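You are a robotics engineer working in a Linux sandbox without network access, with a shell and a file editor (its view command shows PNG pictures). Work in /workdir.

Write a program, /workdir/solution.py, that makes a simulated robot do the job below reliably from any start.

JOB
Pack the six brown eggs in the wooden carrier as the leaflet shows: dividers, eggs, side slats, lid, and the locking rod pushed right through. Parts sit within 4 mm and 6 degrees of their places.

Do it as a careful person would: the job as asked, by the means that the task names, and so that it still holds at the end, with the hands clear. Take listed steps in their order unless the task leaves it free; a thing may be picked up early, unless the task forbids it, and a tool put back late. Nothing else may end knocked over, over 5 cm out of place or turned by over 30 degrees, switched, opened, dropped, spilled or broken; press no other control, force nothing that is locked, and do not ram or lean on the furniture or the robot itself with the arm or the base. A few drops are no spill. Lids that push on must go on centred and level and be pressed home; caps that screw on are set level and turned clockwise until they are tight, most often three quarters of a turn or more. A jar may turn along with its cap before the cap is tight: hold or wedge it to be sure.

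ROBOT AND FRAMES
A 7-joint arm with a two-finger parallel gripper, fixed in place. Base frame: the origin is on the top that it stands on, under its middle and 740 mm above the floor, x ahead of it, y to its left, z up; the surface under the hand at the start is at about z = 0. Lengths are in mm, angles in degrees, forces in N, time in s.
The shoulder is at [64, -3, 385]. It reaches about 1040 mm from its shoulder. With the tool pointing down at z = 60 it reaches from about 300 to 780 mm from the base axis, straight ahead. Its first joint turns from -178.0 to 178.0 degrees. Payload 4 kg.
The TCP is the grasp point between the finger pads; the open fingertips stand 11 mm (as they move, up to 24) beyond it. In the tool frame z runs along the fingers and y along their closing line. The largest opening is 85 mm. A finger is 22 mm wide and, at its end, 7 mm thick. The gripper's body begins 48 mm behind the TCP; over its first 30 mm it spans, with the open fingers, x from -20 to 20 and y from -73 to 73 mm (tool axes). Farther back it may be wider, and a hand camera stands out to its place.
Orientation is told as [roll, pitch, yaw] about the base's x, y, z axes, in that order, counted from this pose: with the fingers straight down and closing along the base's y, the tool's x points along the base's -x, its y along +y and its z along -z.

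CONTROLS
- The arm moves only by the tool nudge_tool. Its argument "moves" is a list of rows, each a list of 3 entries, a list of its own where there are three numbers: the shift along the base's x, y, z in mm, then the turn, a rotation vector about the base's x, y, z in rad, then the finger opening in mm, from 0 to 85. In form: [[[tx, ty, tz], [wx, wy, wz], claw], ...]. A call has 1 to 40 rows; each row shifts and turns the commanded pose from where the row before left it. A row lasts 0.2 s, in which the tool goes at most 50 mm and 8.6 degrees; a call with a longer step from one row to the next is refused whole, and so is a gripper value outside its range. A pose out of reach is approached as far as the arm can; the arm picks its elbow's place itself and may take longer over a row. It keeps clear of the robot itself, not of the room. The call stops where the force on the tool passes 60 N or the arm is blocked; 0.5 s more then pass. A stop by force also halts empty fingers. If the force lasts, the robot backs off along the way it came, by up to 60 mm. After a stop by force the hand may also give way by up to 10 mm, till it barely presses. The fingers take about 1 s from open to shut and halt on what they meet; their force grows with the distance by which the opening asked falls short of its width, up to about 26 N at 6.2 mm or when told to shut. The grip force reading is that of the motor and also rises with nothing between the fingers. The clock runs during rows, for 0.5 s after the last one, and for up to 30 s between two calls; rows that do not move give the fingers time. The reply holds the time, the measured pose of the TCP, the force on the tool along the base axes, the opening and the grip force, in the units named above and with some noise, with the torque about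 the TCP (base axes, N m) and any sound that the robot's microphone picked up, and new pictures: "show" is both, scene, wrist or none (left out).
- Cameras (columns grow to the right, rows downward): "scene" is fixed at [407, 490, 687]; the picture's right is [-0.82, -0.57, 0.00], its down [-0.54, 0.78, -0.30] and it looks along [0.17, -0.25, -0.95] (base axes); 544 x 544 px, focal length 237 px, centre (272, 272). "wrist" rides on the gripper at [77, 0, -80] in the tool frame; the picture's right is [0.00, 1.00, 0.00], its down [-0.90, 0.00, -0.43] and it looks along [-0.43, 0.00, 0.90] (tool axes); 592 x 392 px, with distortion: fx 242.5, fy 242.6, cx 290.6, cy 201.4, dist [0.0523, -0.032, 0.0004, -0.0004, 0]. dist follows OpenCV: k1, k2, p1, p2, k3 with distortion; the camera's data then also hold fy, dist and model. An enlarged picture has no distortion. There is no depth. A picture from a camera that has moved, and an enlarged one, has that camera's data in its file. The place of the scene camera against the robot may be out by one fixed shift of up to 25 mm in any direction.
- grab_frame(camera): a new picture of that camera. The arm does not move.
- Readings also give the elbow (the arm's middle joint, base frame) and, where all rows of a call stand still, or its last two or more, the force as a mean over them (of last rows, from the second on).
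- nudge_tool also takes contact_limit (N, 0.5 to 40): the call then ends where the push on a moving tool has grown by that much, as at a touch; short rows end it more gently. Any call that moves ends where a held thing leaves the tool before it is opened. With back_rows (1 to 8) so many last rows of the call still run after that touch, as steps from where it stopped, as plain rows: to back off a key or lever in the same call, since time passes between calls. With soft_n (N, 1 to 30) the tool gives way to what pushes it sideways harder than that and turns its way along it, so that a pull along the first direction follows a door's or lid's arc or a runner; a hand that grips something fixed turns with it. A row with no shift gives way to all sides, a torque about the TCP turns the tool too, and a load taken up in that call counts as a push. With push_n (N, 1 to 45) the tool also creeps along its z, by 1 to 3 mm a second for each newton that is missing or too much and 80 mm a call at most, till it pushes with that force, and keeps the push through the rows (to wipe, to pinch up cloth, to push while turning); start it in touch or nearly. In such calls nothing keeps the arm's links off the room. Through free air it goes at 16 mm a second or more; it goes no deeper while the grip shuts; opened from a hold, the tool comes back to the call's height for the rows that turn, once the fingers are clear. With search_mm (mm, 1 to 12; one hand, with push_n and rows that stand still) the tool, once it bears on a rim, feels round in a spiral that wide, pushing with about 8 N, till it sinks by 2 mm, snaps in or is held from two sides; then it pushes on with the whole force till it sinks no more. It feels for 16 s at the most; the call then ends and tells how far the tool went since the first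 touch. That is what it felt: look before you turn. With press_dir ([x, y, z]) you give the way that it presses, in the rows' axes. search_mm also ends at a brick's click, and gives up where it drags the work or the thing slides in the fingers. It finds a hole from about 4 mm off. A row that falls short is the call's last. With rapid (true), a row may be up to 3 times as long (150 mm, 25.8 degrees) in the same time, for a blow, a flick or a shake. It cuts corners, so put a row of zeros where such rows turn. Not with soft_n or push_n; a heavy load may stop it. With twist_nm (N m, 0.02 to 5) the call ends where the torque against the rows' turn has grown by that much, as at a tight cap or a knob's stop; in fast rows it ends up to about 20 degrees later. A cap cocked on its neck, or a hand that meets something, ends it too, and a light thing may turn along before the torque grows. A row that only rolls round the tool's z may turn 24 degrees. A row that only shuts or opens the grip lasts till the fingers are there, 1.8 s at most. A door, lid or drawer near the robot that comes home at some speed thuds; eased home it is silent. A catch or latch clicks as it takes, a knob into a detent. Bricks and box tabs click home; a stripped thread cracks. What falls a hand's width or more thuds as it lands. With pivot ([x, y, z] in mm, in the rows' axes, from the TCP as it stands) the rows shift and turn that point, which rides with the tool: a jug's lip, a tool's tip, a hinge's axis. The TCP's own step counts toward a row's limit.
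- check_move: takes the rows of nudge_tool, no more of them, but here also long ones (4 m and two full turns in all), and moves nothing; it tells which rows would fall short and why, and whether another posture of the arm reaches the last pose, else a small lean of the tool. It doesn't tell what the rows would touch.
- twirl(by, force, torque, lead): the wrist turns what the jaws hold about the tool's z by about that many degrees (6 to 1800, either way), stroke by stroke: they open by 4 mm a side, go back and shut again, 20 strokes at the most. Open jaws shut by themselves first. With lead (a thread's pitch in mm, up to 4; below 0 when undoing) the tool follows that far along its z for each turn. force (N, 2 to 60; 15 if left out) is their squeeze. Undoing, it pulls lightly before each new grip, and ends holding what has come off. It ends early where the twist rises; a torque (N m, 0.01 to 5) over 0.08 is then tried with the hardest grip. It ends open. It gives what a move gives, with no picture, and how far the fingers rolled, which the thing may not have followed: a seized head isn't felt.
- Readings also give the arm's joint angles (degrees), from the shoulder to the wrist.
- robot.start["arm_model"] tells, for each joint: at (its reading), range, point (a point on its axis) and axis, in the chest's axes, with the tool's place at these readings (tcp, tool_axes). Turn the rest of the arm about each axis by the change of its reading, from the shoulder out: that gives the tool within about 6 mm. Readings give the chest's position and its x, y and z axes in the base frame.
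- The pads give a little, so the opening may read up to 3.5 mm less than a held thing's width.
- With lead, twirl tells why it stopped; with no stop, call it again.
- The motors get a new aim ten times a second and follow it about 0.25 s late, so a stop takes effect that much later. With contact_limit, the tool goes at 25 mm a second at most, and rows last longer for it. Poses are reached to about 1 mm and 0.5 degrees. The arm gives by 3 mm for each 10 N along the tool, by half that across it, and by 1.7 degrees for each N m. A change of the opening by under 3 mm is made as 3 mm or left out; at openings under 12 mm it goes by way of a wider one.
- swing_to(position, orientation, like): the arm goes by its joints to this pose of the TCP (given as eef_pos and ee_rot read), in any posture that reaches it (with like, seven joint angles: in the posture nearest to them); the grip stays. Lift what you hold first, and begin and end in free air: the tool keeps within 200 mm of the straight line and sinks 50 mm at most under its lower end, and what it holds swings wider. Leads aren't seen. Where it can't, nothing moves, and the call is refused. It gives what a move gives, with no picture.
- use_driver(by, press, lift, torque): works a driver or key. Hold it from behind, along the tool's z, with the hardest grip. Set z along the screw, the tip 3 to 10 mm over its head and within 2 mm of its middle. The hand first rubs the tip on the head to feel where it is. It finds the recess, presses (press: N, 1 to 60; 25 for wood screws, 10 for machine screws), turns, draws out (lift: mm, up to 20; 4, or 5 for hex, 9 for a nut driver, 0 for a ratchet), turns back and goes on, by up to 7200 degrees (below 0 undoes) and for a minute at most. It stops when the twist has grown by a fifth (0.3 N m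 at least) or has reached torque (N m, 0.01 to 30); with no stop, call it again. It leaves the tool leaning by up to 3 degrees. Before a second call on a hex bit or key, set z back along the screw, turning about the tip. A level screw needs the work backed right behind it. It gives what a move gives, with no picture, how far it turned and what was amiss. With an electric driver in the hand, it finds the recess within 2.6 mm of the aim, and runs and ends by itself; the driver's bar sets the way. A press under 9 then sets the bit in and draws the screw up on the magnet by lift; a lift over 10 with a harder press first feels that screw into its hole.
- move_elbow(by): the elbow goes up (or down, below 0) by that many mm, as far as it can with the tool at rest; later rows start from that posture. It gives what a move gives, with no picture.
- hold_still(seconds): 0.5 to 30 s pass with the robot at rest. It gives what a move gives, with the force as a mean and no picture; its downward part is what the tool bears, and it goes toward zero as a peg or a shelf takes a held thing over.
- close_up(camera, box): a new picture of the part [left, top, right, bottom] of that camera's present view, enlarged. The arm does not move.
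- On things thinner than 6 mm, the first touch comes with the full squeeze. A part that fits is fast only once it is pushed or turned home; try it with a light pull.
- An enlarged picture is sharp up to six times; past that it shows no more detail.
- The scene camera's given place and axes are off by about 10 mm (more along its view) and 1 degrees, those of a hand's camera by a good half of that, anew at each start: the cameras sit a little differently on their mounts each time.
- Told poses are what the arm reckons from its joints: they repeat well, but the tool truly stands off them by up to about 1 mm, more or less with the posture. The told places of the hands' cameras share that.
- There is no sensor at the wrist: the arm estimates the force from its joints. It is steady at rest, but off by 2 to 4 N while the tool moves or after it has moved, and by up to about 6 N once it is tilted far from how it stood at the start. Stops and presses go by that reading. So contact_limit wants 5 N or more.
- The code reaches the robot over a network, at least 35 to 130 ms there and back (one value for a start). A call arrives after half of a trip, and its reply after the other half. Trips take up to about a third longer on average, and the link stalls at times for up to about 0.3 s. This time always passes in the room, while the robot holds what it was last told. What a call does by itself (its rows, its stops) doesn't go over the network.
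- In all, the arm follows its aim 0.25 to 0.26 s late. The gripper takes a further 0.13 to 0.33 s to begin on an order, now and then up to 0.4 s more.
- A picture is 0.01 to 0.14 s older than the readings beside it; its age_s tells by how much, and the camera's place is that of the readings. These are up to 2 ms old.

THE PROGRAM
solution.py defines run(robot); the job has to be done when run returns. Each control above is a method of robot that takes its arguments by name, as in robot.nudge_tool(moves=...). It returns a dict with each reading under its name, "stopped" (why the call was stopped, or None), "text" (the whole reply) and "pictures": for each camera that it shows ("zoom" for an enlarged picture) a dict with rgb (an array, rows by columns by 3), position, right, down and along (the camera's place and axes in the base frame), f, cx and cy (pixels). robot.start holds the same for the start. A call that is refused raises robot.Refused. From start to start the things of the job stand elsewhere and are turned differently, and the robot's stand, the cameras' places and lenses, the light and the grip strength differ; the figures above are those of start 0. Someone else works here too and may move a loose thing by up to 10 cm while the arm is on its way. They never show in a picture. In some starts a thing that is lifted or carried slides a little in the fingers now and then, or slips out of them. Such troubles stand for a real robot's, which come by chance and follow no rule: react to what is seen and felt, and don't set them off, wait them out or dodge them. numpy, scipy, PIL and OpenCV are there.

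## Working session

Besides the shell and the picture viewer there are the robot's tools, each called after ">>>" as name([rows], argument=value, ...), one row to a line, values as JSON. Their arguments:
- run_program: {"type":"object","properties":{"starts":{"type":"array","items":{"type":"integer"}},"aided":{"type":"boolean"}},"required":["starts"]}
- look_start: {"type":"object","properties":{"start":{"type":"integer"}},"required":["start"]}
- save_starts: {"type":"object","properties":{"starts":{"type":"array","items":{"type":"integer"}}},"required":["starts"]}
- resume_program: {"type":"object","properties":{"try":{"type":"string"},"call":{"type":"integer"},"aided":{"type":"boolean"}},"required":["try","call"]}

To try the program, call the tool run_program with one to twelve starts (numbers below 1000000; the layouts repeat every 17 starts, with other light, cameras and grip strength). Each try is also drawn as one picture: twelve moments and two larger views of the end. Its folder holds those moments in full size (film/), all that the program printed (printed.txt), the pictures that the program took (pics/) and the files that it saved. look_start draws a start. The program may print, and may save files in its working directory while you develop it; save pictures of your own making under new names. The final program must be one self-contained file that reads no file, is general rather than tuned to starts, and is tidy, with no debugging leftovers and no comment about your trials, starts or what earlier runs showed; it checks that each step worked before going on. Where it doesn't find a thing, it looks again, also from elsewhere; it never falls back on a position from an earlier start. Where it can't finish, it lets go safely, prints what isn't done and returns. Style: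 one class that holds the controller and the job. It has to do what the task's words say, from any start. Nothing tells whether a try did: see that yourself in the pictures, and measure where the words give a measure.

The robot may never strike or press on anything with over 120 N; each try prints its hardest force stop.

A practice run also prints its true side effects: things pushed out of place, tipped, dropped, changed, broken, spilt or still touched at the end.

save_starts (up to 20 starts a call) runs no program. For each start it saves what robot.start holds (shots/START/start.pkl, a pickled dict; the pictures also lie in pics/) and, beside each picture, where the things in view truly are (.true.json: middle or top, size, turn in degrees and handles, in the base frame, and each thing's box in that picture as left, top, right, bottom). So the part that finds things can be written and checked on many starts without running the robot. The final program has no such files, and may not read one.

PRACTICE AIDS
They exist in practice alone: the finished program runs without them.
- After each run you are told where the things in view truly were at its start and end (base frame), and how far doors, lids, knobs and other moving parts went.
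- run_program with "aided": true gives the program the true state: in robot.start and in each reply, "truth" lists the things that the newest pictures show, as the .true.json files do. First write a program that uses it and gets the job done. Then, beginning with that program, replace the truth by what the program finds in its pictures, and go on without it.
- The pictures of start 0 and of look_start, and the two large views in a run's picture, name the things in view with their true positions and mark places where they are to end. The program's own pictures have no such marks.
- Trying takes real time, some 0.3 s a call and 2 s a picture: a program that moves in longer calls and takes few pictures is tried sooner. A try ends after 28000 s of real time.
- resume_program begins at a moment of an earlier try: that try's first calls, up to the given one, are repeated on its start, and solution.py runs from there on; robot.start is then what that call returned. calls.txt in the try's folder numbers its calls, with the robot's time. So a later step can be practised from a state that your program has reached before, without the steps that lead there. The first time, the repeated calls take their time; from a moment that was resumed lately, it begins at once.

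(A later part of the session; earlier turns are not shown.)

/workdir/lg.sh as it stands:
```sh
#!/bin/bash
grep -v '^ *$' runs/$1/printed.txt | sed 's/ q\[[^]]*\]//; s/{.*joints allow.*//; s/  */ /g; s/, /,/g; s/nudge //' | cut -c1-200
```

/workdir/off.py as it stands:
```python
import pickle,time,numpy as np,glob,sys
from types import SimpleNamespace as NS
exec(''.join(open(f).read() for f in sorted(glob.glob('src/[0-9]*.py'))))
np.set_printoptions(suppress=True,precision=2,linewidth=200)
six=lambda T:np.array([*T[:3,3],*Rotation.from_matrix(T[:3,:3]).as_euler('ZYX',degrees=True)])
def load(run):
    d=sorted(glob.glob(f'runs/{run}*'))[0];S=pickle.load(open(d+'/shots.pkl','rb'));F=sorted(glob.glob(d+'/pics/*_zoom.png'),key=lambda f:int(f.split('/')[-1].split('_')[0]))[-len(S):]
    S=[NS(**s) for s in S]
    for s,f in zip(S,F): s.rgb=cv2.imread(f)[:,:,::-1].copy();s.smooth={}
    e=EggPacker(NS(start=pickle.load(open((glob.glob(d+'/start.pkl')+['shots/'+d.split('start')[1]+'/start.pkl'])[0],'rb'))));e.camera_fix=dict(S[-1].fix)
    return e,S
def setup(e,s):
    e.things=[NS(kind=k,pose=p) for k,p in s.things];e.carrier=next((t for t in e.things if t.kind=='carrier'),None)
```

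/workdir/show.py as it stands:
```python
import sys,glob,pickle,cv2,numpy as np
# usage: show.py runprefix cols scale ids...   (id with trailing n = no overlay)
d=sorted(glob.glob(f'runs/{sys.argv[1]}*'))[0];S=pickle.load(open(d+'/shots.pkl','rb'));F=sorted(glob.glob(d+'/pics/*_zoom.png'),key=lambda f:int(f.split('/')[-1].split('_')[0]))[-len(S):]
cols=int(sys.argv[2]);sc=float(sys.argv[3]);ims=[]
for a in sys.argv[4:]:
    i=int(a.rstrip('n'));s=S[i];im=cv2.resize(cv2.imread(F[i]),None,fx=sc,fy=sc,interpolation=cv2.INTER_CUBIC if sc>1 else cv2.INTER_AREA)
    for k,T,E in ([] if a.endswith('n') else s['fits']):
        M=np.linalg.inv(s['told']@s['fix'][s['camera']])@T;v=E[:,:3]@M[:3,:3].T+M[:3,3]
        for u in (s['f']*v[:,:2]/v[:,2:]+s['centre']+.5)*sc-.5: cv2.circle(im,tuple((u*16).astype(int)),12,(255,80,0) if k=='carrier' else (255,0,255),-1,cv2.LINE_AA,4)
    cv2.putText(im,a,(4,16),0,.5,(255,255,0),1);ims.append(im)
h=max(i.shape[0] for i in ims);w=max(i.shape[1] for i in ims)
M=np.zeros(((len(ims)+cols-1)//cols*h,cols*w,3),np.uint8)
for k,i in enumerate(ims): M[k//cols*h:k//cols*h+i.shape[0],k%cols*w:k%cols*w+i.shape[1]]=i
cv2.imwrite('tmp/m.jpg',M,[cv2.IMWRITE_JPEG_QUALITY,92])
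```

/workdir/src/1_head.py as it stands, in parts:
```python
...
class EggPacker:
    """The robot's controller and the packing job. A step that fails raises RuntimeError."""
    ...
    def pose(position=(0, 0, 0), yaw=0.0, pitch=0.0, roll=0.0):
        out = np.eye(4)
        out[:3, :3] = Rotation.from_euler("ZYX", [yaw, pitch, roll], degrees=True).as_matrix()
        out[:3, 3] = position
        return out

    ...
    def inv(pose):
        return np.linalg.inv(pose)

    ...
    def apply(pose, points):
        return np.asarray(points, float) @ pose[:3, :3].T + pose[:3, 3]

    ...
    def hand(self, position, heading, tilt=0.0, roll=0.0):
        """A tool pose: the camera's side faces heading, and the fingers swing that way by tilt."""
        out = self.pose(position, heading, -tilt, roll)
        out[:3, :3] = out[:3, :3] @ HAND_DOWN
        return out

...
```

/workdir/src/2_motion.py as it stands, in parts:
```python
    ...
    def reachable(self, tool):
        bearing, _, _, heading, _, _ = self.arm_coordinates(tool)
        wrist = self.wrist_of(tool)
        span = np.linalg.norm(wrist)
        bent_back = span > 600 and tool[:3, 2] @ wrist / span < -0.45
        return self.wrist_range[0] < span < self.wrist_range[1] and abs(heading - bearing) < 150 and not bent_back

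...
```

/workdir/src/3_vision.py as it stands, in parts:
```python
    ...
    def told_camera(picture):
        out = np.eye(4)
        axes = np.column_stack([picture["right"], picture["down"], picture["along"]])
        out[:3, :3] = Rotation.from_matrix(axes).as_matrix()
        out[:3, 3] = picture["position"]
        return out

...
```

```bash
cd /workdir && ./lg.sh 009_start2 | tail -120 | cut -c1-230
```

```text
 fit slat [123,124,125] sup 0.87 d[-0.15 -0.07 0.12 0.03 -0.09 0.01] -> [542.15 54.37 79.51 40.66 -0.46 0.06] hand [-13.28 0.51 -38.9 -0.51 19.74 -0.21]
 fit slat [123,124] sup 0.97 d[-0.11 -0.08 0. 0.05 -0. 0. ] -> [542.19 54.39 79.38 40.67 -0.36 0.04] hand [-13.29 0.5 -39.03 -0.49 19.84 -0.22]
 #351 t506.9 p[542.1,53.0,114.4] r[-0.1,20.2,-139.0] F[-2.3,2.8,-1.8] M[-0.15,-0.36,-0.22] w4.8 g39.7 
 #352 t508.1 p[542.4,52.9,115.4] r[-0.2,20.2,-139.3] F[-2.9,3.2,-1.6] M[-0.34,-0.46,-0.13] w4.8 g40.3 
 settle 2 [[-0.15,-0.02,-0.92],[-0.16,-0.1,0.22]]
 #353 t516.5 p[541.7,53.5,107.1] r[-0.2,20.2,-139.3] F[-1.9,1.5,-0.6] M[-0.08,-0.33,-0.08] w4.8 g40.2 
 TRUTH side slat [542,54,83] 41.0 1
 fit carrier [126,127] sup 0.73 d[-0.19 0.15 0.22 -0.05 -0.01 -0.02] -> [503.79 99.87 0.22 40.28 -0.01 -0.02] 
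 fit slat [126,127,128] sup 0.93 d[ 0.14 -0.1 -0.18 0.04 0.01 0. ] -> [542.22 54.65 65.71 40.35 -0.35 0.14] hand [-13.22 0.4 -39.25 -0.45 19.85 -0.2 ]
 fit slat [126,127,128] sup 0.94 d[ 1.03 -0. -2.03 0.08 1.58 -0.01] -> [542.84 55.31 63.86 40.39 1.22 0.13] hand [-13.01 0.49 -41.29 -0.41 21.42 -0.2 ]
 fit slat [126,127] sup 0.96 d[-0.04 0.08 0. -0.06 -0. -0. ] -> [542.76 55.34 63.86 40.33 1.22 0.12] hand [-13.05 0.56 -41.27 -0.48 21.42 -0.23]
 #357 t518.7 p[540.5,51.8,131.4] r[-0.3,21.8,-139.4] F[-1.6,2.5,-1.3] M[-0.17,-0.25,-0.1] w4.8 g40.4 
 #358 t520.9 p[539.7,51.4,195.2] r[-0.2,21.9,-139.4] F[-1.7,1.7,-2.9] M[-0.09,-0.3,-0.1] w4.8 g39.8 
 fit carrier [129,130] sup 0.69 d[-0.21 -0.18 0.3 -0.03 0.01 -0.02] -> [503.74 99.6 0.3 40.25 0.01 -0.02] 
 fit slat [129,130,131] sup 0.88 d[-0.13 0.08 0.27 -0.07 -0.01 -0.02] -> [541.59 54.05 152.31 40.16 -0.49 0.11] hand [-13.07 0.64 -40.98 -0.55 21.41 -0.28]
 fit slat [129,130,131] sup 0.97 d[ 3.04 -0.18 3.07 0.03 -1.57 -0.01] -> [544.16 55.88 155.14 40.26 -2.05 0.13] hand [ -9.1 0.36 -39.52 -0.44 19.85 -0.22]
 fit slat [129,130] sup 0.99 d[-4.36 -0.05 -0. 0.03 -0. -0. ] -> [540.86 53.02 154.98 40.28 -2.05 0.12] hand [-13.2 0.34 -38.04 -0.41 19.85 -0.21]
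 #362 t525.9 p[541.4,54.0,121.7] r[-0.1,20.6,-139.4] F[-1.3,3.0,-2.3] M[-0.29,-0.32,-0.15] w4.8 g40.4 
 fit carrier [132,133] sup 0.76 d[ 0.42 0.22 0.21 0.11 -0.01 -0.02] -> [503.92 100.04 0.21 40.36 -0.01 -0.02] 
 fit slat [132,133,134] sup 0.91 d[-0.02 0. -0.19 0.02 -0.02 0.01] -> [541.89 54.97 81.26 40.27 -0.77 0.04] hand [-13.29 0.35 -38.21 -0.38 19.83 -0.19]
 fit slat [132,133,134] sup 0.89 d[ 0.34 0.1 -1.16 -0.02 0.16 0. ] -> [542.12 55.28 80.28 40.23 -0.58 0.02] hand [-13.28 0.44 -39.26 -0.43 20.02 -0.22]
 fit slat [132,133] sup 0.97 d[-0.12 0.18 0. -0.13 -0. 0. ] -> [541.7 55.04 81.44 40.12 -0.75 0.03] hand [-13.32 0.52 -38. -0.54 19.85 -0.26]
 #366 t527.4 p[541.9,53.4,115.1] r[-0.1,20.6,-139.4] F[-1.3,2.2,-1.6] M[-0.11,-0.24,-0.05] w4.8 g40.2 
 #367 t528.5 p[542.6,53.9,115.1] r[0.1,20.1,-138.8] F[1.1,2.7,-1.9] M[-0.17,0.02,-0.09] w4.8 g40.5 
 #368 t529.7 p[542.9,53.8,115.2] r[0.1,20.1,-139.0] F[0.9,1.6,-1.3] M[-0.11,-0.01,-0.01] w4.8 g39.6 
 settle 3 [[0.31,-0.24,0.03],[0.32,0.08,0.79]]
 #369 t538.1 p[542.8,53.6,109.0] r[0.0,19.6,-139.1] F[0.0,3.5,1.6] M[-0.44,0.06,-0.1] w4.8 g40.4 
 TRUTH side slat [543,54,85] 41.0 2
 fit carrier [135,136] sup 0.74 d[-0.15 -0.3 0.11 -0.01 -0.01 -0.03] -> [504.01 99.71 0.11 40.34 -0.01 -0.03] 
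 fit slat [135,136,137] sup 0.95 d[ 0.08 -0.1 -0.19 0.05 0. 0.01] -> [542.73 54.1 68.54 40.44 0.25 -0.07] hand [-13.31 0.43 -38.21 -0.49 19.85 -0.24]
 fit slat [135,136,137] sup 0.92 d[ 4.74 0.02 -1.54 0.02 0.6 -0.01] -> [546.21 57.21 67.17 40.41 0.85 -0.09] hand [ -9.38 0.5 -41.06 -0.52 20.45 -0.27]
 fit slat [135,136] sup 0.99 d[-0.13 0.02 0. -0.04 -0. 0. ] -> [542.5 54.06 68.73 40.35 0.25 -0.08] hand [-13.43 0.54 -37.96 -0.59 19.85 -0.27]
 #373 t540.4 p[543.0,53.2,94.9] r[0.0,19.7,-139.1] F[-0.7,2.8,-1.6] M[-0.2,-0.09,-0.02] w4.8 g40.1 stopped in row 6: the force on the tool changed by as much as was asked; the commanded pose now lies 
 #374 t542.3 p[542.0,53.6,128.7] r[-0.2,20.2,-139.2] F[-0.4,3.3,-2.6] M[-0.28,-0.15,-0.21] w4.8 g40.0 
 #375 t544.5 p[542.0,53.6,195.4] r[-0.2,20.2,-139.2] F[-2.5,3.1,-3.5] M[-0.2,-0.55,-0.1] w4.8 g39.8 
 TRUTH side slat [542,53,174] 41.0 10
 fit carrier [138,139] sup 0.67 d[ 0.08 0.49 0.15 0.04 0. -0.01] -> [503.75 100.14 0.15 40.39 0. -0.01] 
 fit slat [138,139,140] sup 0.65 d[-0.06 -0.1 -0.08 -0.04 -0.02 0.01] -> [541.96 54.32 155.06 40.27 -0.36 0.12] hand [-13.52 0.44 -38.02 -0.63 19.83 -0.28]
 fit slat [138,139,140] sup 0.89 d[ 2.29 -0. 0.87 0.03 10.17 -0.02] -> [543.68 55.91 156.03 40.37 9.82 0.1 ] hand [-10.99 0.52 -37.91 -0.61 30.02 -0.31]
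 fit slat [138,139] sup 0.88 d[ 0.07 -0.06 0. 0.05 -0. -0. ] -> [543.78 55.91 156.01 40.42 9.82 0.11] hand [-10.92 0.45 -37.95 -0.55 30.02 -0.28]
 #379 t550.0 p[535.6,47.9,119.7] r[-0.1,30.3,-139.1] F[-1.3,2.4,-1.5] M[-0.07,-0.24,-0.18] w4.8 g40.1 
 #380 move_ t554.9 p[535.3,48.2,119.2] r[-0.2,30.3,-139.1] F[-1.5,3.3,-2.7] M[-0.15,-0.33,-0.26] w4.8 g40.3 {'out of reach,approached as far as the arm can': 'row 1'}
 fit carrier [141,142] sup 0.83 d[-0.04 -0.04 0.17 0.01 -0.01 -0.02] -> [503.75 100.08 0.17 40.39 -0.01 -0.02] 
 fit slat [141,142,143] sup 0.82 d[-0.28 -0. -0.41 0.04 -0.08 0. ] -> [542.05 54.82 80.51 40.56 -0.36 0.18] hand [-11.38 0.45 -38.17 -0.5 29.94 -0.25]
 fit slat [141,142,143] sup 0.92 d[-4.18 -0.06 -1.16 0.1 0.45 -0.01] -> [539.12 52.25 79.74 40.63 0.18 0.16] hand [-15.13 0.43 -36.87 -0.44 30.48 -0.23]
 fit slat [141,142] sup 0.99 d[-0.59 0.16 -0. -0.13 0. -0. ] -> [538.57 51.99 79.74 40.49 0.18 0.16] hand [-15.63 0.59 -36.57 -0.59 30.48 -0.31]
 #384 t557.2 p[538.8,50.6,120.4] r[-0.4,30.8,-139.3] F[-1.3,3.7,-2.7] M[-0.18,-0.34,-0.25] w4.8 g40.0 
 TRUTH side slat [542,53,99] 41.0 0
 fit carrier [144,145] sup 0.83 d[-0.17 -0.13 0.31 0.09 -0. -0.03] -> [503.71 99.87 0.31 40.49 -0. -0.03] 
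 fit slat [144,145,146] sup 0.89 d[ 0.1 -0.19 -0.03 0.14 -0.07 -0.01] -> [542.46 54.62 80.96 40.53 -0.39 0.33] hand [-15.56 0.4 -36.65 -0.43 30.41 -0.24]
 fit slat [144,145,146] sup 0.88 d[-0.33 -0.04 -0.08 -0. -1.32 0. ] -> [542.04 54.45 80.91 40.38 -1.64 0.34] hand [-15.95 0.55 -36.47 -0.58 29.16 -0.31]
 fit slat [144,145] sup 0.99 d[ 0.05 -0.01 0. 0. -0. -0. ] -> [542.3 54.72 80.99 40.4 -0.32 0.33] hand [-15.59 0.58 -36.59 -0.59 30.48 -0.31]
 #388 t558.6 p[538.6,50.3,114.8] r[-0.4,30.8,-139.2] F[-1.1,2.7,-1.5] M[-0.16,-0.33,-0.2] w4.8 g39.7 
 #389 t559.8 p[538.8,50.5,114.0] r[-0.4,30.8,-139.3] F[-1.0,3.9,-1.2] M[-0.31,-0.26,-0.29] w4.8 g39.9 
 #390 t560.9 p[538.6,50.3,114.4] r[-0.4,30.8,-139.2] F[-0.6,4.3,-1.2] M[-0.38,-0.16,-0.3] w4.8 g39.7 
 #391 t562.1 p[539.3,50.2,113.9] r[-0.4,30.8,-139.3] F[-0.2,4.8,-3.0] M[-0.31,-0.14,-0.27] w4.8 g40.1 
 settle 4 [[0.16,0.05,-0.65],[0.15,-0.25,0.34]]
 #392 t570.4 p[539.2,50.8,107.6] r[0.2,30.4,-139.0] F[-2.1,2.8,1.4] M[-0.24,-0.19,-0.27] w4.8 g39.8 
 TRUTH side slat [542,53,87] 41.0 1
 fit carrier [147,148] sup 0.85 d[ 0.22 0.29 0.12 -0.04 -0.01 -0.03] -> [503.69 100.24 0.12 40.45 -0.01 -0.03] 
 fit slat [147,148,149] sup 0.95 d[-0.2 -0.06 -0.13 -0.02 0.02 -0. ] -> [542.62 54.29 68.02 40.37 0.1 -0.19] hand [-15.83 0.52 -36.6 -0.61 30.5 -0.33]
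 fit slat [147,148,149] sup 0.97 d[-0.32 -0.07 -0.18 0. 0.26 -0. ] -> [542.53 54.21 67.97 40.39 0.34 -0.19] hand [-15.96 0.52 -36.58 -0.59 30.74 -0.31]
 fit slat [147,148] sup 1.00 d[-0.58 0.03 -0. -0.11 -0. 0. ] -> [542.27 54.12 68.15 40.28 0.07 -0.19] hand [-16.09 0.61 -36.3 -0.71 30.47 -0.37]
 #396 t572.9 p[540.1,51.8,90.9] r[0.3,30.9,-138.8] F[-0.8,3.0,-0.6] M[-0.14,-0.14,-0.25] w4.8 g39.6 stopped in row 7: the force on the tool changed by as much as was asked; the commanded pose now lies
 #397 t575.1 p[539.7,50.8,126.3] r[-0.1,30.6,-139.0] F[-2.8,4.0,-4.1] M[-0.18,-0.55,-0.3] w4.8 g40.0 
RETRY the slat does not go into its slots
 TRUTH side slat [542,52,108] 41.0 11
 #399 t580.9 p[284.6,-72.2,79.8] r[-0.3,20.6,-109.5] F[-1.8,3.6,-3.1] M[-0.22,-0.32,-0.13] w4.8 g39.7 
 #400 move_ t583.4 p[284.5,-72.4,79.5] r[-0.3,20.6,-109.5] F[-0.7,3.9,-3.6] M[-0.24,-0.16,-0.12] w4.8 g40.0 {'out of reach,approached as far as the arm can': 'row 1'}
 #401 t585.0 p[285.3,-72.9,64.9] r[-0.4,20.6,-109.5] F[0.9,4.0,-3.5] M[-0.31,0.04,0.02] w4.8 g40.7 stopped in row 5: the force on the tool changed by as much as was asked; the commanded pose now lies 
 #402 t586.6 p[285.3,-72.9,64.9] r[-0.4,20.6,-109.5] F[0.9,4.1,-3.4] M[-0.33,0.06,0.03] w16.8 g0.1 
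 #403 t588.0 p[285.5,-73.0,115.9] r[-0.2,20.8,-109.0] F[1.2,2.5,-4.7] M[-0.01,0.07,0.05] w16.8 g0.1 
FIND slat
 TRUTH side slat [283,-80,26] 71.0 0
 #405 t590.4 p[283.1,-79.3,176.7] r[-0.1,18.2,-108.6] F[1.1,3.4,-2.8] M[-0.24,0.12,-0.02] w24.0 g0.1 
 #406 move_ t593.9 p[282.8,-79.7,177.1] r[-0.1,18.2,-108.6] F[0.5,3.5,-2.5] M[-0.16,0.02,-0.07] w24.0 g0.1 {'out of reach,approached as far as the arm can': 'row 1'}
 fit slat [151] sup 0.88 d[ 0.22 0.66 0.16 -0.15 0.01 -0.02] -> [282.45 -79.57 10.16 70.85 0.01 -0.02] 
 #408 t596.4 p[282.6,-78.9,97.4] r[0.4,18.2,-108.9] F[-0.6,2.6,-2.4] M[-0.15,-0.18,-0.09] w24.0 g0.0 
 fit slat [152] sup 0.89 d[ 0.66 -0.35 0.03 -0.06 0. -0.02] -> [282.99 -79.06 10.19 70.8 0.01 -0.04] 
 #410 t597.9 p[283.0,-78.2,69.4] r[0.4,18.2,-108.9] F[-1.7,2.8,-3.3] M[-0.21,-0.21,-0.16] w24.0 g0.1 
 settle 1 [[0.32,0.16,0.32]]
 #411 t599.5 p[283.4,-78.4,47.1] r[0.3,18.2,-108.9] F[-1.6,2.7,-2.2] M[-0.08,-0.36,-0.05] w24.0 g0.0 
 #412 t601.5 p[283.4,-78.4,47.1] r[0.3,18.2,-108.9] F[-1.5,2.7,-2.3] M[-0.1,-0.35,-0.06] w4.8 g39.8 
 #413 t603.5 p[282.9,-78.3,87.6] r[0.4,18.2,-108.9] F[-3.2,3.0,-3.9] M[-0.11,-0.52,-0.16] w4.8 g40.1 
 #414 t609.3 p[543.0,54.9,195.3] r[0.3,18.3,-139.0] F[-1.1,2.1,-0.7] M[-0.15,-0.26,-0.02] w4.8 g39.9 
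 fit carrier [153,154] sup 0.65 d[-0.11 -0.36 0.1 -0.03 0.01 -0.01] -> [503.84 99.89 0.1 40.42 0.01 -0.01] 
 fit slat [153,154,155] sup 0.93 d[ 0.34 -0.1 0.1 -0.05 0.04 -0.01] -> [542.79 54.6 158.49 40.86 -0.05 -0.3 ] hand [-11.9 0.09 -34.84 -0.05 18.25 -0.03]
 fit slat [153,154,155] sup 0.92 d[ 2.36 0.03 -0.67 -0.12 0.04 -0.02] -> [544.24 56.02 157.72 40.79 -0.06 -0.3 ] hand [-10.21 0.22 -36.2 -0.12 18.24 -0.06]
 fit slat [153,154] sup 0.95 d[-2.69 0.19 -0. -0.22 -0. -0. ] -> [542.08 54.41 157.72 40.57 -0.06 -0.3 ] hand [-12.76 0.42 -35.36 -0.35 18.24 -0.13]
 #418 t614.5 p[543.6,54.6,118.8] r[0.3,18.3,-139.0] F[-0.3,3.0,-1.2] M[-0.21,-0.07,-0.08] w4.8 g40.3 
 fit carrier [156,157] sup 0.73 d[-0.1 0.19 -0.22 0.1 -0. -0.02] -> [503.64 99.97 -0.22 40.52 -0. -0.02] 
 fit slat [156,157,158] sup 0.87 d[ 0.12 -0.24 -0.2 0.14 -0.05 0.02] -> [542.93 54. 81.02 40.71 -0.11 -0.29] hand [-12.71 0.17 -35.59 -0.21 18.19 -0.07]
 fit slat [156,157,158] sup 0.88 d[ 4.66 0.02 -0.85 -0.03 -1.11 -0.01] -> [546.2 57.15 80.37 40.55 -1.17 -0.31] hand [ -8.61 0.42 -37.62 -0.38 17.14 -0.15]
 fit slat [156,157] sup 0.87 d[-0.24 0.14 0. -0.12 0. -0. ] -> [545.93 57.1 80.37 40.43 -1.17 -0.31] hand [ -8.84 0.55 -37.55 -0.5 17.13 -0.18]
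 #422 t616.8 p[540.3,52.2,119.6] r[0.3,17.4,-138.7] F[-1.4,3.6,-3.3] M[-0.18,-0.29,-0.22] w4.8 g39.7 
 TRUTH side slat [539,51,98] 41.0 1
 fit carrier [159,160] sup 0.74 d[ 0.11 0.07 0.23 -0.11 0. -0.01] -> [503.68 100.09 0.23 40.41 0. -0.01] 
 fit slat [159,160,161] sup 0.88 d[-0. -0.07 -0.12 0.06 -0.01 -0.01] -> [542.21 54.26 81. 40.79 -0.28 -0.33] hand [ -8.88 0.48 -37.66 -0.44 17.12 -0.18]
 fit slat [159,160,161] sup 0.85 d[-3.94 -0.04 -0.77 0.04 0.15 -0.01] -> [539.21 51.71 80.33 40.77 -0.12 -0.33] hand [-12.84 0.54 -37.13 -0.46 17.28 -0.19]
 fit slat [159,160] sup 0.94 d[-4.18 -0.05 -0. 0.04 -0. -0. ] -> [539.03 51.54 81.1 40.77 -0.27 -0.32] hand [-12.84 0.54 -36.32 -0.47 17.13 -0.17]
 #426 t619.0 p[543.6,54.7,119.4] r[0.3,17.4,-138.7] F[-2.2,2.4,-3.1] M[0.01,-0.41,-0.13] w4.8 g40.0 
 fit carrier [162,163] sup 0.74 d[ 0.01 0.04 0.04 -0.01 -0. -0.02] -> [503.66 100.13 0.04 40.4 -0. -0.02] 
 fit slat [162,163,164] sup 0.87 d[ 0.05 -0.03 -0.1 0.02 -0.03 0.01] -> [542.38 54.05 80.8 40.78 -0.3 -0.31] hand [-12.82 0.51 -36.43 -0.45 17.1 -0.16]
 fit slat [162,163,164] sup 0.89 d[ 4.91 0.06 -0.41 -0.03 -0.27 -0.01] -> [546.01 57.29 80.51 40.74 -0.54 -0.32] hand [ -8.27 0.55 -38.16 -0.49 16.87 -0.19]
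 fit slat [162,163] sup 0.85 d[-0.11 0.04 0. -0.05 0. -0. ] -> [545.9 57.25 80.51 40.69 -0.54 -0.32] hand [ -8.38 0.59 -38.13 -0.54 16.87 -0.2 ]
 #430 t621.5 p[540.6,51.5,119.6] r[-0.1,17.1,-138.8] F[-1.3,2.5,-3.3] M[-0.17,-0.31,-0.05] w4.8 g40.6 
 fit carrier [165,166] sup 0.75 d[-0.24 -0.63 0.1 0.08 -0. -0.02] -> [503.88 99.49 0.1 40.48 -0. -0.02] 
 fit slat [165,166,167] sup 0.83 d[ 0.08 0.04 0.19 -0.05 0.02 -0.02] -> [542.62 54.19 80.89 40.67 -0.21 0.03] hand [ -8.24 0.63 -37.97 -0.59 16.88 -0.23]
 fit slat [165,166,167] sup 0.83 d[-4.77 -0.06 0.68 0.01 0.22 -0.02] -> [539. 50.95 81.35 40.72 -0.01 0.04] hand [-12.74 0.57 -36.09 -0.53 17.08 -0.21]
 fit slat [165,166] sup 0.88 d[-0.01 0.08 0. -0.08 0. -0. ] -> [538.94 51. 81.35 40.64 -0.01 0.04] hand [-12.75 0.66 -36.09 -0.61 17.08 -0.24]
 #434 t623.8 p[544.1,54.3,119.0] r[-0.1,17.1,-138.8] F[-1.5,1.7,-2.8] M[0.01,-0.35,0.04] w4.8 g39.7 
 fit carrier [168,169] sup 0.73 d[ 0.09 0.29 -0.01 -0.02 0. -0.02] -> [503.76 99.77 -0.01 40.46 0. -0.02] 
 fit slat [168,169,170] sup 0.83 d[ 0.01 -0.05 -0.13 0.05 -0.03 0.01] -> [542.48 53.77 80.63 40.69 -0.05 0.05] hand [-12.79 0.6 -36.22 -0.56 17.05 -0.21]
 fit slat [168,169,170] sup 0.87 d[ 5.05 0.03 -0.46 0.01 -0.29 -0.01] -> [546.26 57.12 80.29 40.65 -0.3 0.03] hand [ -8.06 0.63 -38.02 -0.6 16.79 -0.24]
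 fit slat [168,169] sup 0.86 d[-0.53 -0.02 -0. 0.04 0. -0. ] -> [545.87 56.75 80.29 40.69 -0.3 0.03] hand [ -8.56 0.61 -37.87 -0.56 16.79 -0.23]
RETRY the slat keeps sliding in the fingers
 #439 t630.9 p[283.3,-77.7,77.5] r[0.3,18.5,-108.6] F[0.1,2.4,-0.8] M[-0.17,-0.03,0.04] w4.8 g40.2 
 #440 t632.9 p[283.4,-78.1,54.3] r[0.4,18.3,-108.5] F[-0.1,2.6,-2.1] M[-0.21,-0.02,-0.05] w4.8 g39.9 stopped in row 7: the force on the tool changed by as much as was asked; the commanded pose now lie
 #441 t634.4 p[283.4,-78.0,54.3] r[0.4,18.3,-108.5] F[-0.1,2.6,-1.9] M[-0.2,-0.03,-0.05] w16.8 g0.0 
 #442 t635.8 p[283.5,-78.2,105.2] r[0.4,18.2,-108.5] F[-1.5,3.5,-3.4] M[-0.28,-0.29,-0.15] w16.8 g0.0 
```

```bash
cd /workdir && python3 show.py 009_start2 3 1 135 136 137 147n 149n 140n
```

```text
(no output)
```

View /workdir/tmp/m.jpg

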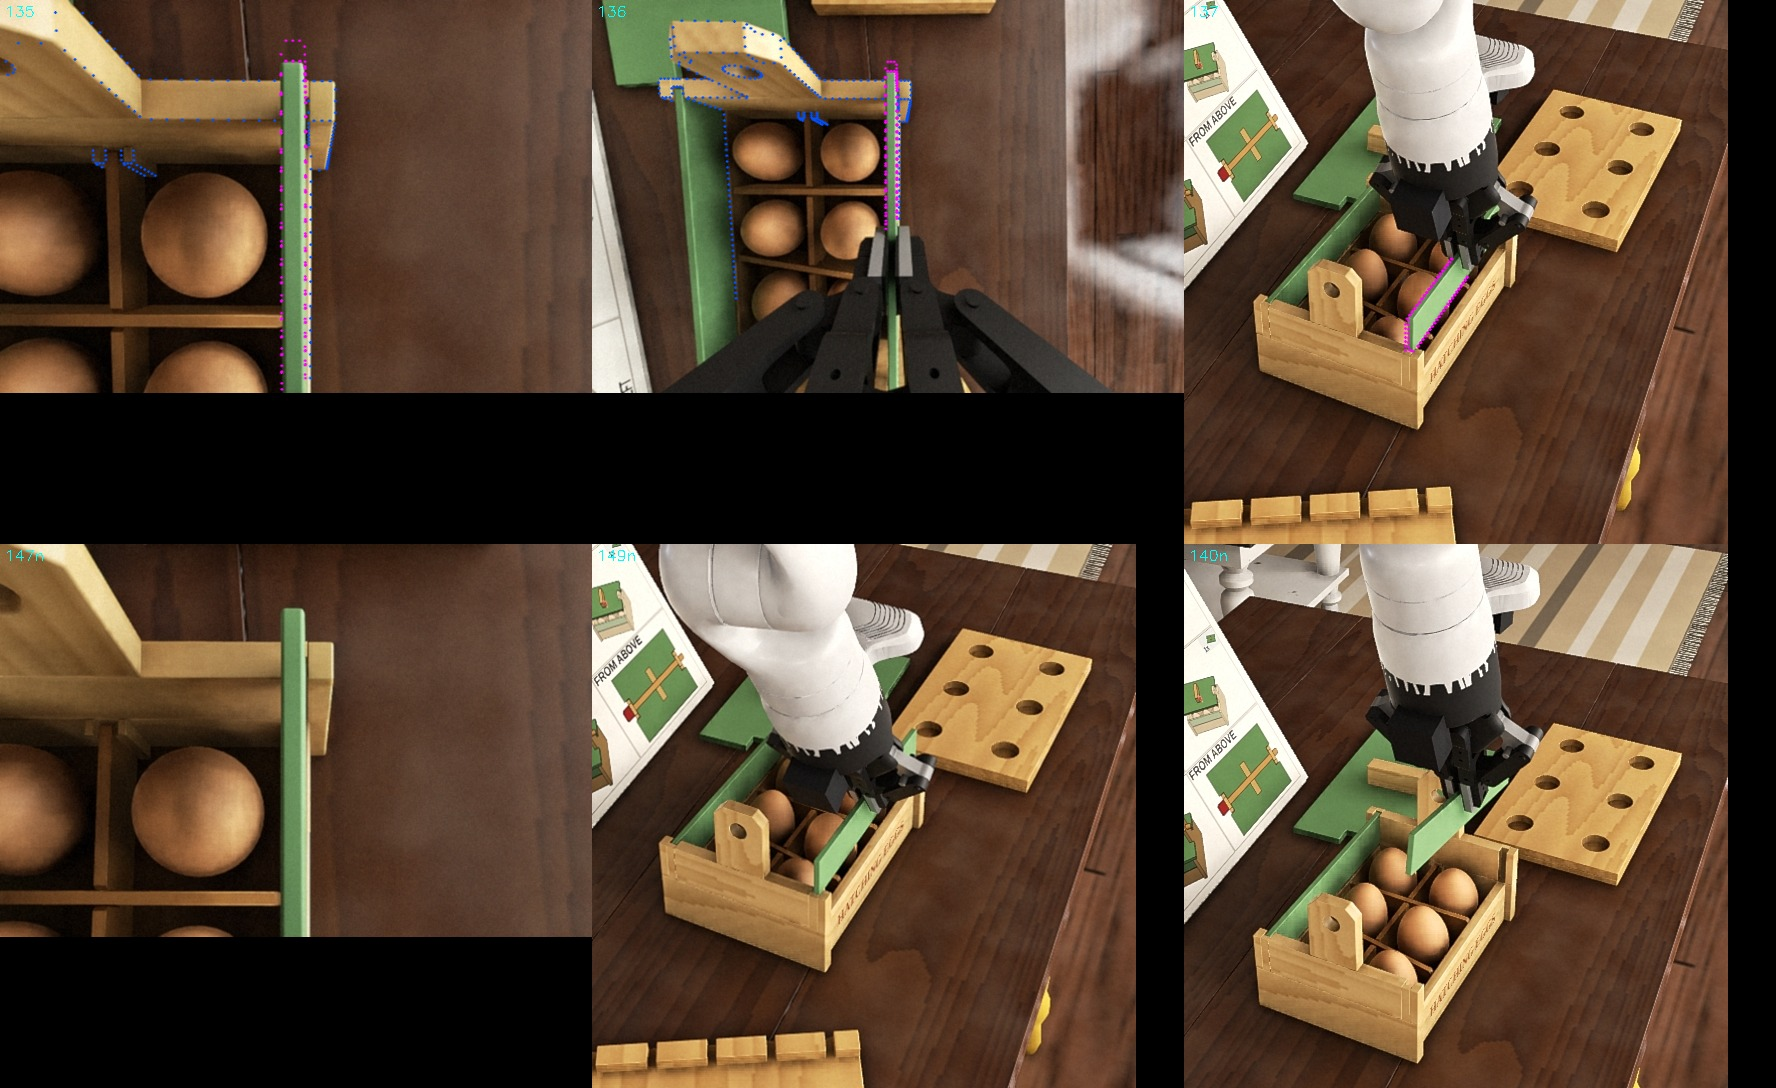

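```bash
cd /workdir
grep -rn "check_move" --include=*.txt --include=*.py . | head -5; cat > t1.py <<'E'
from off import *
import json
for st in range(17):
    s=pickle.load(open(f'shots/{st}/start.pkl','rb'));e=EggPacker(NS(start=s))
    T=json.load(open(glob.glob(f'shots/{st}/pics/*scene*.true.json')[0]));T=T if isinstance(T,list) else T[list(T)[0]]
    g=lambda n:next(t for t in T if t['name']==n)
    c,r,l=g('egg carrier'),g('locking rod'),g('carrier lid')
    if st==0: print([t['name'] for t in T]);print(r);print(e.wrist_range,e.hand_length,s['arm_model']['range'])
    C=e.pose((*c['centre'][:2],0),c['yaw']);R=e.pose(r['centre'],r['yaw']+90);L=e.pose((*l['centre'][:2],0),l['yaw'])
    pol=lambda p:(int(np.hypot(*(p-e.shoulder)[:2])),int(np.degrees(np.arctan2(*(p-e.shoulder)[1::-1]))))
    print(st,'sh',e.shoulder.round(),'cy',c['yaw'],'ry',r['yaw']+90,'knob rest',pol(e.apply(R,(-103,0,0))),'mid',pol(R[:3,3]),'knob ins',pol(e.apply(C,(-320,0,0))),'lid',pol(L[:3,3]),l['yaw'],[e.reachable(L@e.hand((0,0,z),90)) for z in (36,195)],'cam',np.round(s['pictures']['scene']['position']))
E
python3 t1.py
```

```text
Traceback (most recent call last):
  File "/workdir/t1.py", line 7, in <module>
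    c,r,l=g('egg carrier'),g('locking rod'),g('carrier lid')
          ~^^^^^^^^^^^^^^^
  File "/workdir/t1.py", line 6, in <lambda>
    g=lambda n:next(t for t in T if t['name']==n)
                               ^
TypeError: 'float' object is not iterable
```

```bash
cd /workdir && for s in 2 4 5 7; do echo == $s; grep -v '^ *$' runs/008_start$s/printed.txt | sed -n '/FIND lid/,$p' | sed 's/  */ /g; s/, /,/g; s/nudge //; s/ M\[[^]]*\]//' | grep -v "^ fit\|settle" | cut -c1-210 | tail -22; done
```

```text
== 2
 #338 t462.5 p[502.7,98.6,149.9] r[-0.4,1.0,129.8] F[-1.1,1.0,0.0] w16.0 g31.5 q[6,39,-9,104,11,36,-73] 
 #339 t464.6 p[502.9,99.5,132.4] r[0.2,1.6,130.1] F[-1.1,2.8,-0.6] w16.0 g32.4 q[8,41,-8,105,12,34,-74] stopped in row 8: the force on the tool changed by as much as was asked; the commanded pose now lies on th
 #340 t466.1 p[502.7,98.2,131.8] r[-0.4,1.0,130.0] F[-0.4,2.3,-2.3] w34.4 g0.0 q[6,41,-8,105,12,33,-73] 
 #341 t467.9 p[502.5,99.1,171.9] r[-0.4,1.0,130.0] F[-2.8,2.2,-1.9] w34.4 g0.2 q[6,36,-10,104,10,39,-72] 
 #342 t469.8 p[518.0,80.3,245.4] r[-0.8,-0.6,130.1] F[-0.8,3.4,-2.0] w34.4 g0.1 q[1,31,-12,96,6,52,-65] 
 TRUTH carrier lid [505,101,103] 39.0 10
RESULT lid [ 1.77 -1.6 29.7 -1.19 1.63 -0.17]
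FIND rod
 #345 t473.4 p[270.7,-14.3,200.1] r[-0.5,-13.7,168.0] F[-0.3,2.5,0.2] w34.4 g0.0 q[-26,21,-24,132,9,41,-17] 
 #347 t480.1 p[179.1,-41.3,91.3] r[-24.7,-0.6,-132.3] F[-0.6,3.4,-0.7] w28.4 g0.0 q[-47,47,-22,142,34,19,40] 
 #349 t481.6 p[179.2,-41.6,76.5] r[-24.7,-0.6,-132.3] F[-0.7,3.1,-0.1] w28.4 g0.1 q[-44,50,-19,142,36,16,38] 
 #350 t482.7 p[178.8,-41.7,63.3] r[-24.7,-0.6,-132.2] F[0.0,3.7,-1.0] w28.4 g0.1 q[-42,52,-15,142,38,13,38] 
 #351 t483.9 p[179.9,-41.1,63.4] r[-24.7,-0.6,-132.3] F[-1.1,3.8,-1.5] w28.4 g0.1 q[-42,52,-16,142,38,13,38] 
 #352 t485.1 p[178.7,-40.6,63.3] r[-24.7,-0.6,-132.3] F[-0.9,3.1,-1.4] w28.4 g0.1 q[-42,52,-15,142,38,12,38] 
 #353 t486.2 p[179.8,-41.3,63.3] r[-24.7,-0.6,-132.3] F[-0.8,2.9,-1.0] w28.4 g0.0 q[-42,52,-16,142,38,13,38] 
 #354 t487.4 p[179.7,-41.1,63.3] r[-24.7,-0.7,-132.3] F[-1.1,2.8,-0.4] w28.4 g0.2 q[-42,52,-16,142,38,13,38] 
 #355 t489.1 p[178.9,-41.6,40.9] r[-24.7,-0.7,-132.3] F[-0.4,3.1,-0.1] w28.4 g0.1 q[-39,57,-11,141,40,8,37] 
 #356 t491.0 p[178.9,-41.6,41.1] r[-24.7,-0.6,-132.3] F[0.1,3.0,0.1] w11.6 g42.9 q[-39,56,-11,141,40,8,37] 
 #357 t493.0 p[178.8,-41.4,71.5] r[-24.7,-0.7,-132.3] F[-1.5,4.1,-2.1] w11.6 g42.7 q[-43,51,-17,142,37,15,38] 
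 #358 t496.9 p[290.9,-76.0,124.4] r[-1.4,-1.3,-140.7] F[-2.2,2.6,-1.3] w11.6 g43.2 q[-29,32,-14,141,43,11,13] 
 TRUTH locking rod [330,-44,110] 127.0 89
ERROR ~~~~~~^^ | File "solution.py",line 735,in place_rod | self.see_held((2,1,1,0.01,0.5,0.5),4,[(-30,0,0),(150,0,0)]) | ~~~~~~~~~~~~~^^^^^^^^^^^^^^^^^^^^^^^^^^^^^^^^^^^^^^^^^^^^^^^^^^^^^^^^^^ | File "solution
== 4
 #311 t446.3 p[481.8,115.4,160.3] r[-0.4,0.5,118.1] F[-0.8,0.1,-0.2] w16.0 g20.7 q[-10,43,-40,106,40,44,-113] 
 #312 t447.7 p[482.0,115.2,150.6] r[-0.4,0.5,118.1] F[0.3,-0.3,0.1] w16.0 g19.6 q[-10,44,-39,106,41,43,-114] 
 #313 t450.1 p[482.9,113.9,127.3] r[-0.1,0.3,118.2] F[1.9,-0.8,0.1] w16.4 g20.2 q[-9,47,-38,107,44,41,-116] stopped in row 9: the force on the tool changed by as much as was asked; the commanded pose now lies o
 #314 t451.9 p[481.7,114.4,126.8] r[-0.5,0.3,118.3] F[-0.3,-0.1,-0.2] w34.4 g0.0 q[-9,47,-37,107,44,40,-116] 
 #315 t453.7 p[482.1,114.6,166.5] r[-0.6,0.3,118.3] F[0.8,0.7,-0.3] w34.4 g0.1 q[-11,43,-41,106,40,45,-112] 
 #316 t455.7 p[491.2,96.3,245.4] r[-0.4,0.0,118.3] F[-0.3,-0.9,-1.1] w34.4 g0.0 q[-18,37,-47,100,32,56,-103] 
 TRUTH carrier lid [483,115,104] 29.0 10
RESULT lid [ 0.18 -0.31 19.49 -0.28 0.36 1.02]
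FIND rod
 #319 t459.9 p[259.3,-73.9,199.4] r[-0.2,-12.9,161.8] F[0.0,1.8,1.3] w34.4 g0.0 q[-67,38,-67,132,40,53,-48] 
 #321 t466.4 p[164.7,-91.0,91.9] r[-22.5,0.0,-138.9] F[-0.6,0.5,2.4] w27.6 g0.1 q[-88,72,-67,141,70,61,2] 
 #323 t467.9 p[164.9,-91.5,76.9] r[-22.5,0.0,-139.0] F[-0.5,1.2,2.4] w27.6 g0.1 q[-87,74,-65,140,74,60,0] 
 #324 t469.1 p[165.2,-91.5,63.5] r[-22.4,0.0,-139.0] F[0.5,1.3,2.5] w27.6 g0.0 q[-86,76,-62,140,77,59,0] 
 #325 t470.3 p[165.2,-92.3,64.6] r[-22.4,0.0,-139.0] F[0.1,0.2,1.2] w27.6 g0.0 q[-86,76,-63,140,76,59,0] 
 #326 t471.6 p[165.7,-92.0,63.7] r[-22.4,0.0,-139.0] F[-1.0,-0.5,1.0] w27.6 g0.0 q[-86,76,-62,140,76,59,0] 
 #327 t472.8 p[165.9,-92.5,64.4] r[-22.4,0.0,-139.0] F[-0.4,-0.3,0.5] w27.6 g0.1 q[-86,76,-63,140,76,59,0] 
 #328 t474.5 p[164.6,-91.8,42.0] r[-22.4,0.0,-139.0] F[-1.3,0.6,2.5] w27.6 g0.0 q[-86,79,-59,140,81,59,-2] 
 #329 t476.4 p[164.6,-91.8,42.0] r[-22.4,0.0,-139.0] F[-1.2,0.5,2.5] w11.6 g20.1 q[-86,79,-59,140,81,59,-2] 
 #330 t478.4 p[164.9,-91.5,71.9] r[-22.4,0.0,-139.0] F[-0.8,0.5,-0.9] w11.6 g19.5 q[-87,75,-64,140,75,60,0] 
 #331 t482.6 p[238.9,-15.4,123.7] r[-20.6,-0.3,-152.2] F[-0.2,0.1,1.8] w12.0 g19.8 q[-68,59,-65,140,61,42,-19] 
 TRUTH locking rod [273,1,136] -156.0 139
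ERROR ~~~~~~^^ | File "solution.py",line 735,in place_rod | self.see_held((2,1,1,0.01,0.5,0.5),4,[(-30,0,0),(150,0,0)]) | ~~~~~~~~~~~~~^^^^^^^^^^^^^^^^^^^^^^^^^^^^^^^^^^^^^^^^^^^^^^^^^^^^^^^^^^ | File "solution
== 5
== 7
 #320 t438.7 p[621.9,343.0,36.8] r[-0.1,0.5,131.7] F[-0.5,-1.5,0.5] w40.0 g0.0 q[39,71,20,54,-22,57,-68] 
 #321 t440.5 p[621.9,342.6,37.0] r[-0.3,0.2,131.8] F[-0.1,-1.9,-1.3] w16.0 g21.4 q[39,71,20,54,-22,57,-68] 
 #322 t442.1 p[621.6,342.8,56.8] r[-0.3,0.2,131.8] F[1.2,-2.3,-3.6] w16.0 g21.5 q[39,69,20,54,-22,58,-68] 
 #323 t447.0 p[492.0,34.5,173.0] r[-0.2,0.6,161.3] F[-0.1,-2.0,-1.2] w16.0 g21.8 q[13,34,13,108,-12,37,-11] 
 TRUTH carrier lid [493,34,145] 71.0 0
 #327 t448.4 p[491.8,34.4,172.8] r[-0.4,1.0,162.3] F[0.8,-1.3,-3.3] w16.0 g21.0 q[13,34,12,108,-12,36,-10] 
 #328 t449.6 p[491.6,34.5,172.7] r[-0.4,1.0,162.3] F[0.2,-2.1,-1.7] w16.0 g22.0 q[13,34,12,108,-12,36,-10] 
 #329 t450.7 p[491.5,34.5,172.9] r[-0.4,1.0,162.3] F[-0.3,-2.7,-3.0] w16.0 g21.2 q[13,34,12,108,-12,36,-10] 
 #330 t451.9 p[491.6,33.3,173.3] r[-0.5,1.0,162.3] F[-0.5,-2.6,-2.3] w16.0 g21.8 q[13,34,12,108,-12,36,-10] 
 #331 t453.1 p[491.4,34.3,172.6] r[0.1,0.9,162.4] F[0.0,-1.3,-2.1] w16.0 g21.3 q[13,34,13,108,-11,37,-11] 
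 #332 t454.2 p[491.0,34.0,166.2] r[0.1,0.9,162.4] F[0.2,-0.4,-3.2] w16.0 g21.4 q[13,35,12,108,-12,36,-11] 
 #333 t455.6 p[491.0,34.4,157.5] r[0.1,0.8,162.4] F[0.7,-2.6,-1.0] w16.0 g21.4 q[13,36,12,109,-12,34,-10] 
 #334 t457.9 p[491.6,35.5,133.3] r[0.3,0.9,162.6] F[2.0,0.4,-0.6] w17.2 g24.1 q[12,39,11,109,-13,31,-10] stopped in row 9: the force on the tool changed by as much as was asked; the commanded pose now lies on t
 #335 t459.5 p[491.1,34.4,132.3] r[0.2,0.9,162.6] F[-0.4,-2.5,-0.8] w34.5 g0.1 q[12,39,11,110,-13,31,-10] 
 #336 t461.3 p[491.2,33.8,173.0] r[0.2,1.0,162.6] F[2.3,-1.4,-2.8] w34.5 g0.0 q[13,34,13,108,-11,37,-11] 
 #337 t463.0 p[514.3,27.4,245.2] r[-0.1,0.0,162.4] F[1.3,-2.6,-0.4] w34.5 g0.1 q[13,29,14,99,-9,52,-12] 
 TRUTH carrier lid [492,33,104] 72.0 10
RESULT lid [ 2.37 0.17 16.48 -0.25 1.02 -0.88]
FIND rod
 #340 t467.0 p[226.3,-106.4,199.9] r[-0.3,-13.0,165.8] F[1.1,-2.2,-0.5] w34.5 g0.1 q[-13,18,18,137,-3,38,20] 
 #342 t473.1 p[133.8,-130.5,119.4] r[-20.3,-0.2,-134.8] F[-0.6,-2.8,-2.0] w28.3 g0.0 q[-50,36,4,142,2,21,97] {'out of reach,approached as far as the arm can': "row 25 (row 25: the arm would meet the robot's bod
ERROR self.travel(self.raised(rod.pose @ grasp(-50,roll),50)) | ~~~~~~~~~~~^^^^^^^^^^^^^^^^^^^^^^^^^^^^^^^^^^^^^^^^^^^^^^ | File "solution.py",line 331,in travel | raise RuntimeError(f"the arm did not get to {t
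```

```bash
cd /workdir && python3 - <<'E'
import json,glob
T=json.load(open(glob.glob('shots/0/pics/*scene*.true.json')[0]))
print({k:(v if not isinstance(v,list) else len(v)) for k,v in T.items()})
E
sed -i "s/T=T if isinstance(T,list) else T\[list(T)\[0\]\]/T=next(v for v in T.values() if isinstance(v,list) and isinstance(v[0],dict))/" t1.py; python3 t1.py; grep -h "out of reach" runs/008_start7/printed.txt | tail -1 | cut -c150-600
```

```text
{'time_s': 0.0, 'things': 15}
['egg carrier', 'long divider', 'short divider', 'side slat', 'short divider', 'side slat', 'brown egg', 'brown egg', 'brown egg', 'brown egg', 'brown egg', 'brown egg', 'carrier lid', 'locking rod', 'carrier leaflet']
{'name': 'locking rod', 'centre': [292.0, 64.0, 28.0], 'size': [24.0, 24.0, 230.0], 'yaw': -44.0, 'tilt': 90, 'foot_top_z': [15.0, 41.0], 'box': [351, 238, 427, 257]}
(np.float64(253.24493160957286), np.float64(721.234178969052)) 309.50042003202515 [[-175.0, 175.0], [-126.0, 126.0], [-175.0, 175.0], [2.0, 145.0], [-175.0, 175.0], [-117.0, 117.0], [-175.0, 175.0]]
0 sh [ 60.   0. 385.] cy 24.0 ry 46.0 knob rest (160, -3) mid (240, 15) knob ins (197, -13) lid (699, 36) 21.0 [True, True] cam [407. 490. 687.]
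1 sh [ 60.  -0. 385.] cy 51.0 ry 42.0 knob rest (124, -22) mid (193, 6) knob ins (276, -46) lid (666, 31) 45.0 [True, True] cam [401. 488. 687.]
2 sh [ 60.   0. 385.] cy 40.0 ry 48.0 knob rest (110, -44) mid (147, 0) knob ins (224, -28) lid (628, 30) 44.0 [True, True] cam [ 234. -618.  705.]
3 sh [ 60.  -0. 385.] cy 52.0 ry 34.0 knob rest (96, -25) mid (172, 5) knob ins (300, -33) lid (694, 30) 44.0 [True, True] cam [ 405. -620.  539.]
4 sh [ 60.  -0. 385.] cy 29.0 ry 42.0 knob rest (139, -62) mid (150, -21) knob ins (147, -14) lid (713, 36) 24.0 [True, np.False_] cam [  60. -472.  698.]
5 sh [ 60.  -0. 385.] cy 17.0 ry 45.0 knob rest (131, -66) mid (134, -20) knob ins (88, -23) lid (653, 32) 42.0 [True, True] cam [  55. -624.  695.]
6 sh [ 60.  -0. 385.] cy 47.0 ry 60.0 knob rest (146, -31) mid (177, 4) knob ins (264, -38) lid (593, 32) 50.0 [True, True] cam [ 408. -620.  540.]
7 sh [ 60.  -0. 385.] cy 73.0 ry 46.0 knob rest (168, -78) mid (139, -40) knob ins (433, -38) lid (657, 31) 43.0 [True, True] cam [405. 620. 539.]
8 sh [ 60.   0. 385.] cy 24.0 ry 47.0 knob rest (108, -27) mid (168, 8) knob ins (127, -22) lid (687, 34) 21.0 [True, True] cam [236. 624. 539.]
9 sh [ 60.   0. 385.] cy 34.0 ry 49.0 knob rest (212, -62) mid (199, -33) knob ins (169, -42) lid (697, 31) 39.0 [True, True] cam [ 234. -472.  540.]
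10 sh [ 60.   0. 385.] cy 47.0 ry 69.0 knob rest (203, -50) mid (177, -19) knob ins (291, -43) lid (711, 28) 53.0 [True, np.False_] cam [408. 478. 693.]
11 sh [ 60.   0. 385.] cy 24.0 ry 38.0 knob rest (142, -71) mid (145, -29) knob ins (187, -40) lid (641, 29) 46.0 [True, True] cam [237. 474. 540.]
12 sh [ 60.  -0. 385.] cy 47.0 ry 45.0 knob rest (167, -42) mid (201, -11) knob ins (220, -30) lid (677, 32) 38.0 [True, True] cam [408. 486. 689.]
13 sh [ 60.  -0. 385.] cy 68.0 ry 42.0 knob rest (104, -31) mid (165, 4) knob ins (379, -35) lid (643, 32) 42.0 [True, True] cam [ 226. -618.  702.]
14 sh [ 60.   0. 385.] cy 71.0 ry 34.0 knob rest (113, -62) mid (144, -17) knob ins (381, -34) lid (616, 31) 47.0 [True, True] cam [234. 474. 538.]
15 sh [ 60.   0. 385.] cy 50.0 ry 45.0 knob rest (207, -72) mid (183, -42) knob ins (275, -36) lid (650, 30) 38.0 [True, True] cam [404. 621. 538.]
16 sh [ 60.   0. 385.] cy 34.0 ry 48.0 knob rest (151, -61) mid (152, -21) knob ins (164, -39) lid (612, 32) 46.0 [True, True] cam [ 238. -472.  702.]
{'out of reach, approached as far as the arm can': "row 25 (row 25: the arm would meet the robot's body; short by 11.0 mm and 0.0 degrees)"}
```

```bash
cd /workdir && cat > t2.py <<'E'
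from off import *
ims=[]
for st in (5,7,2,14,9,15):
    s=pickle.load(open(f'shots/{st}/start.pkl','rb'));e=EggPacker(NS(start=s));v=s['pictures']['scene']
    p=e.apply(e.inv(e.told_camera(v)),(150,-30,40));u=v['f']*p[:2]/p[2]+(v['cx'],v['cy'])
    im=cv2.getRectSubPix(np.ascontiguousarray(v['rgb'][:,:,::-1]),(190,190),tuple(u));im=cv2.resize(im,None,fx=2.5,fy=2.5,interpolation=cv2.INTER_CUBIC);cv2.putText(im,str(st),(5,20),0,.7,(0,255,255),2);ims.append(im)
cv2.imwrite('tmp/m.jpg',np.vstack([np.hstack(ims[:3]),np.hstack(ims[3:])]))
E
python3 t2.py
```

```text
(no output)
```

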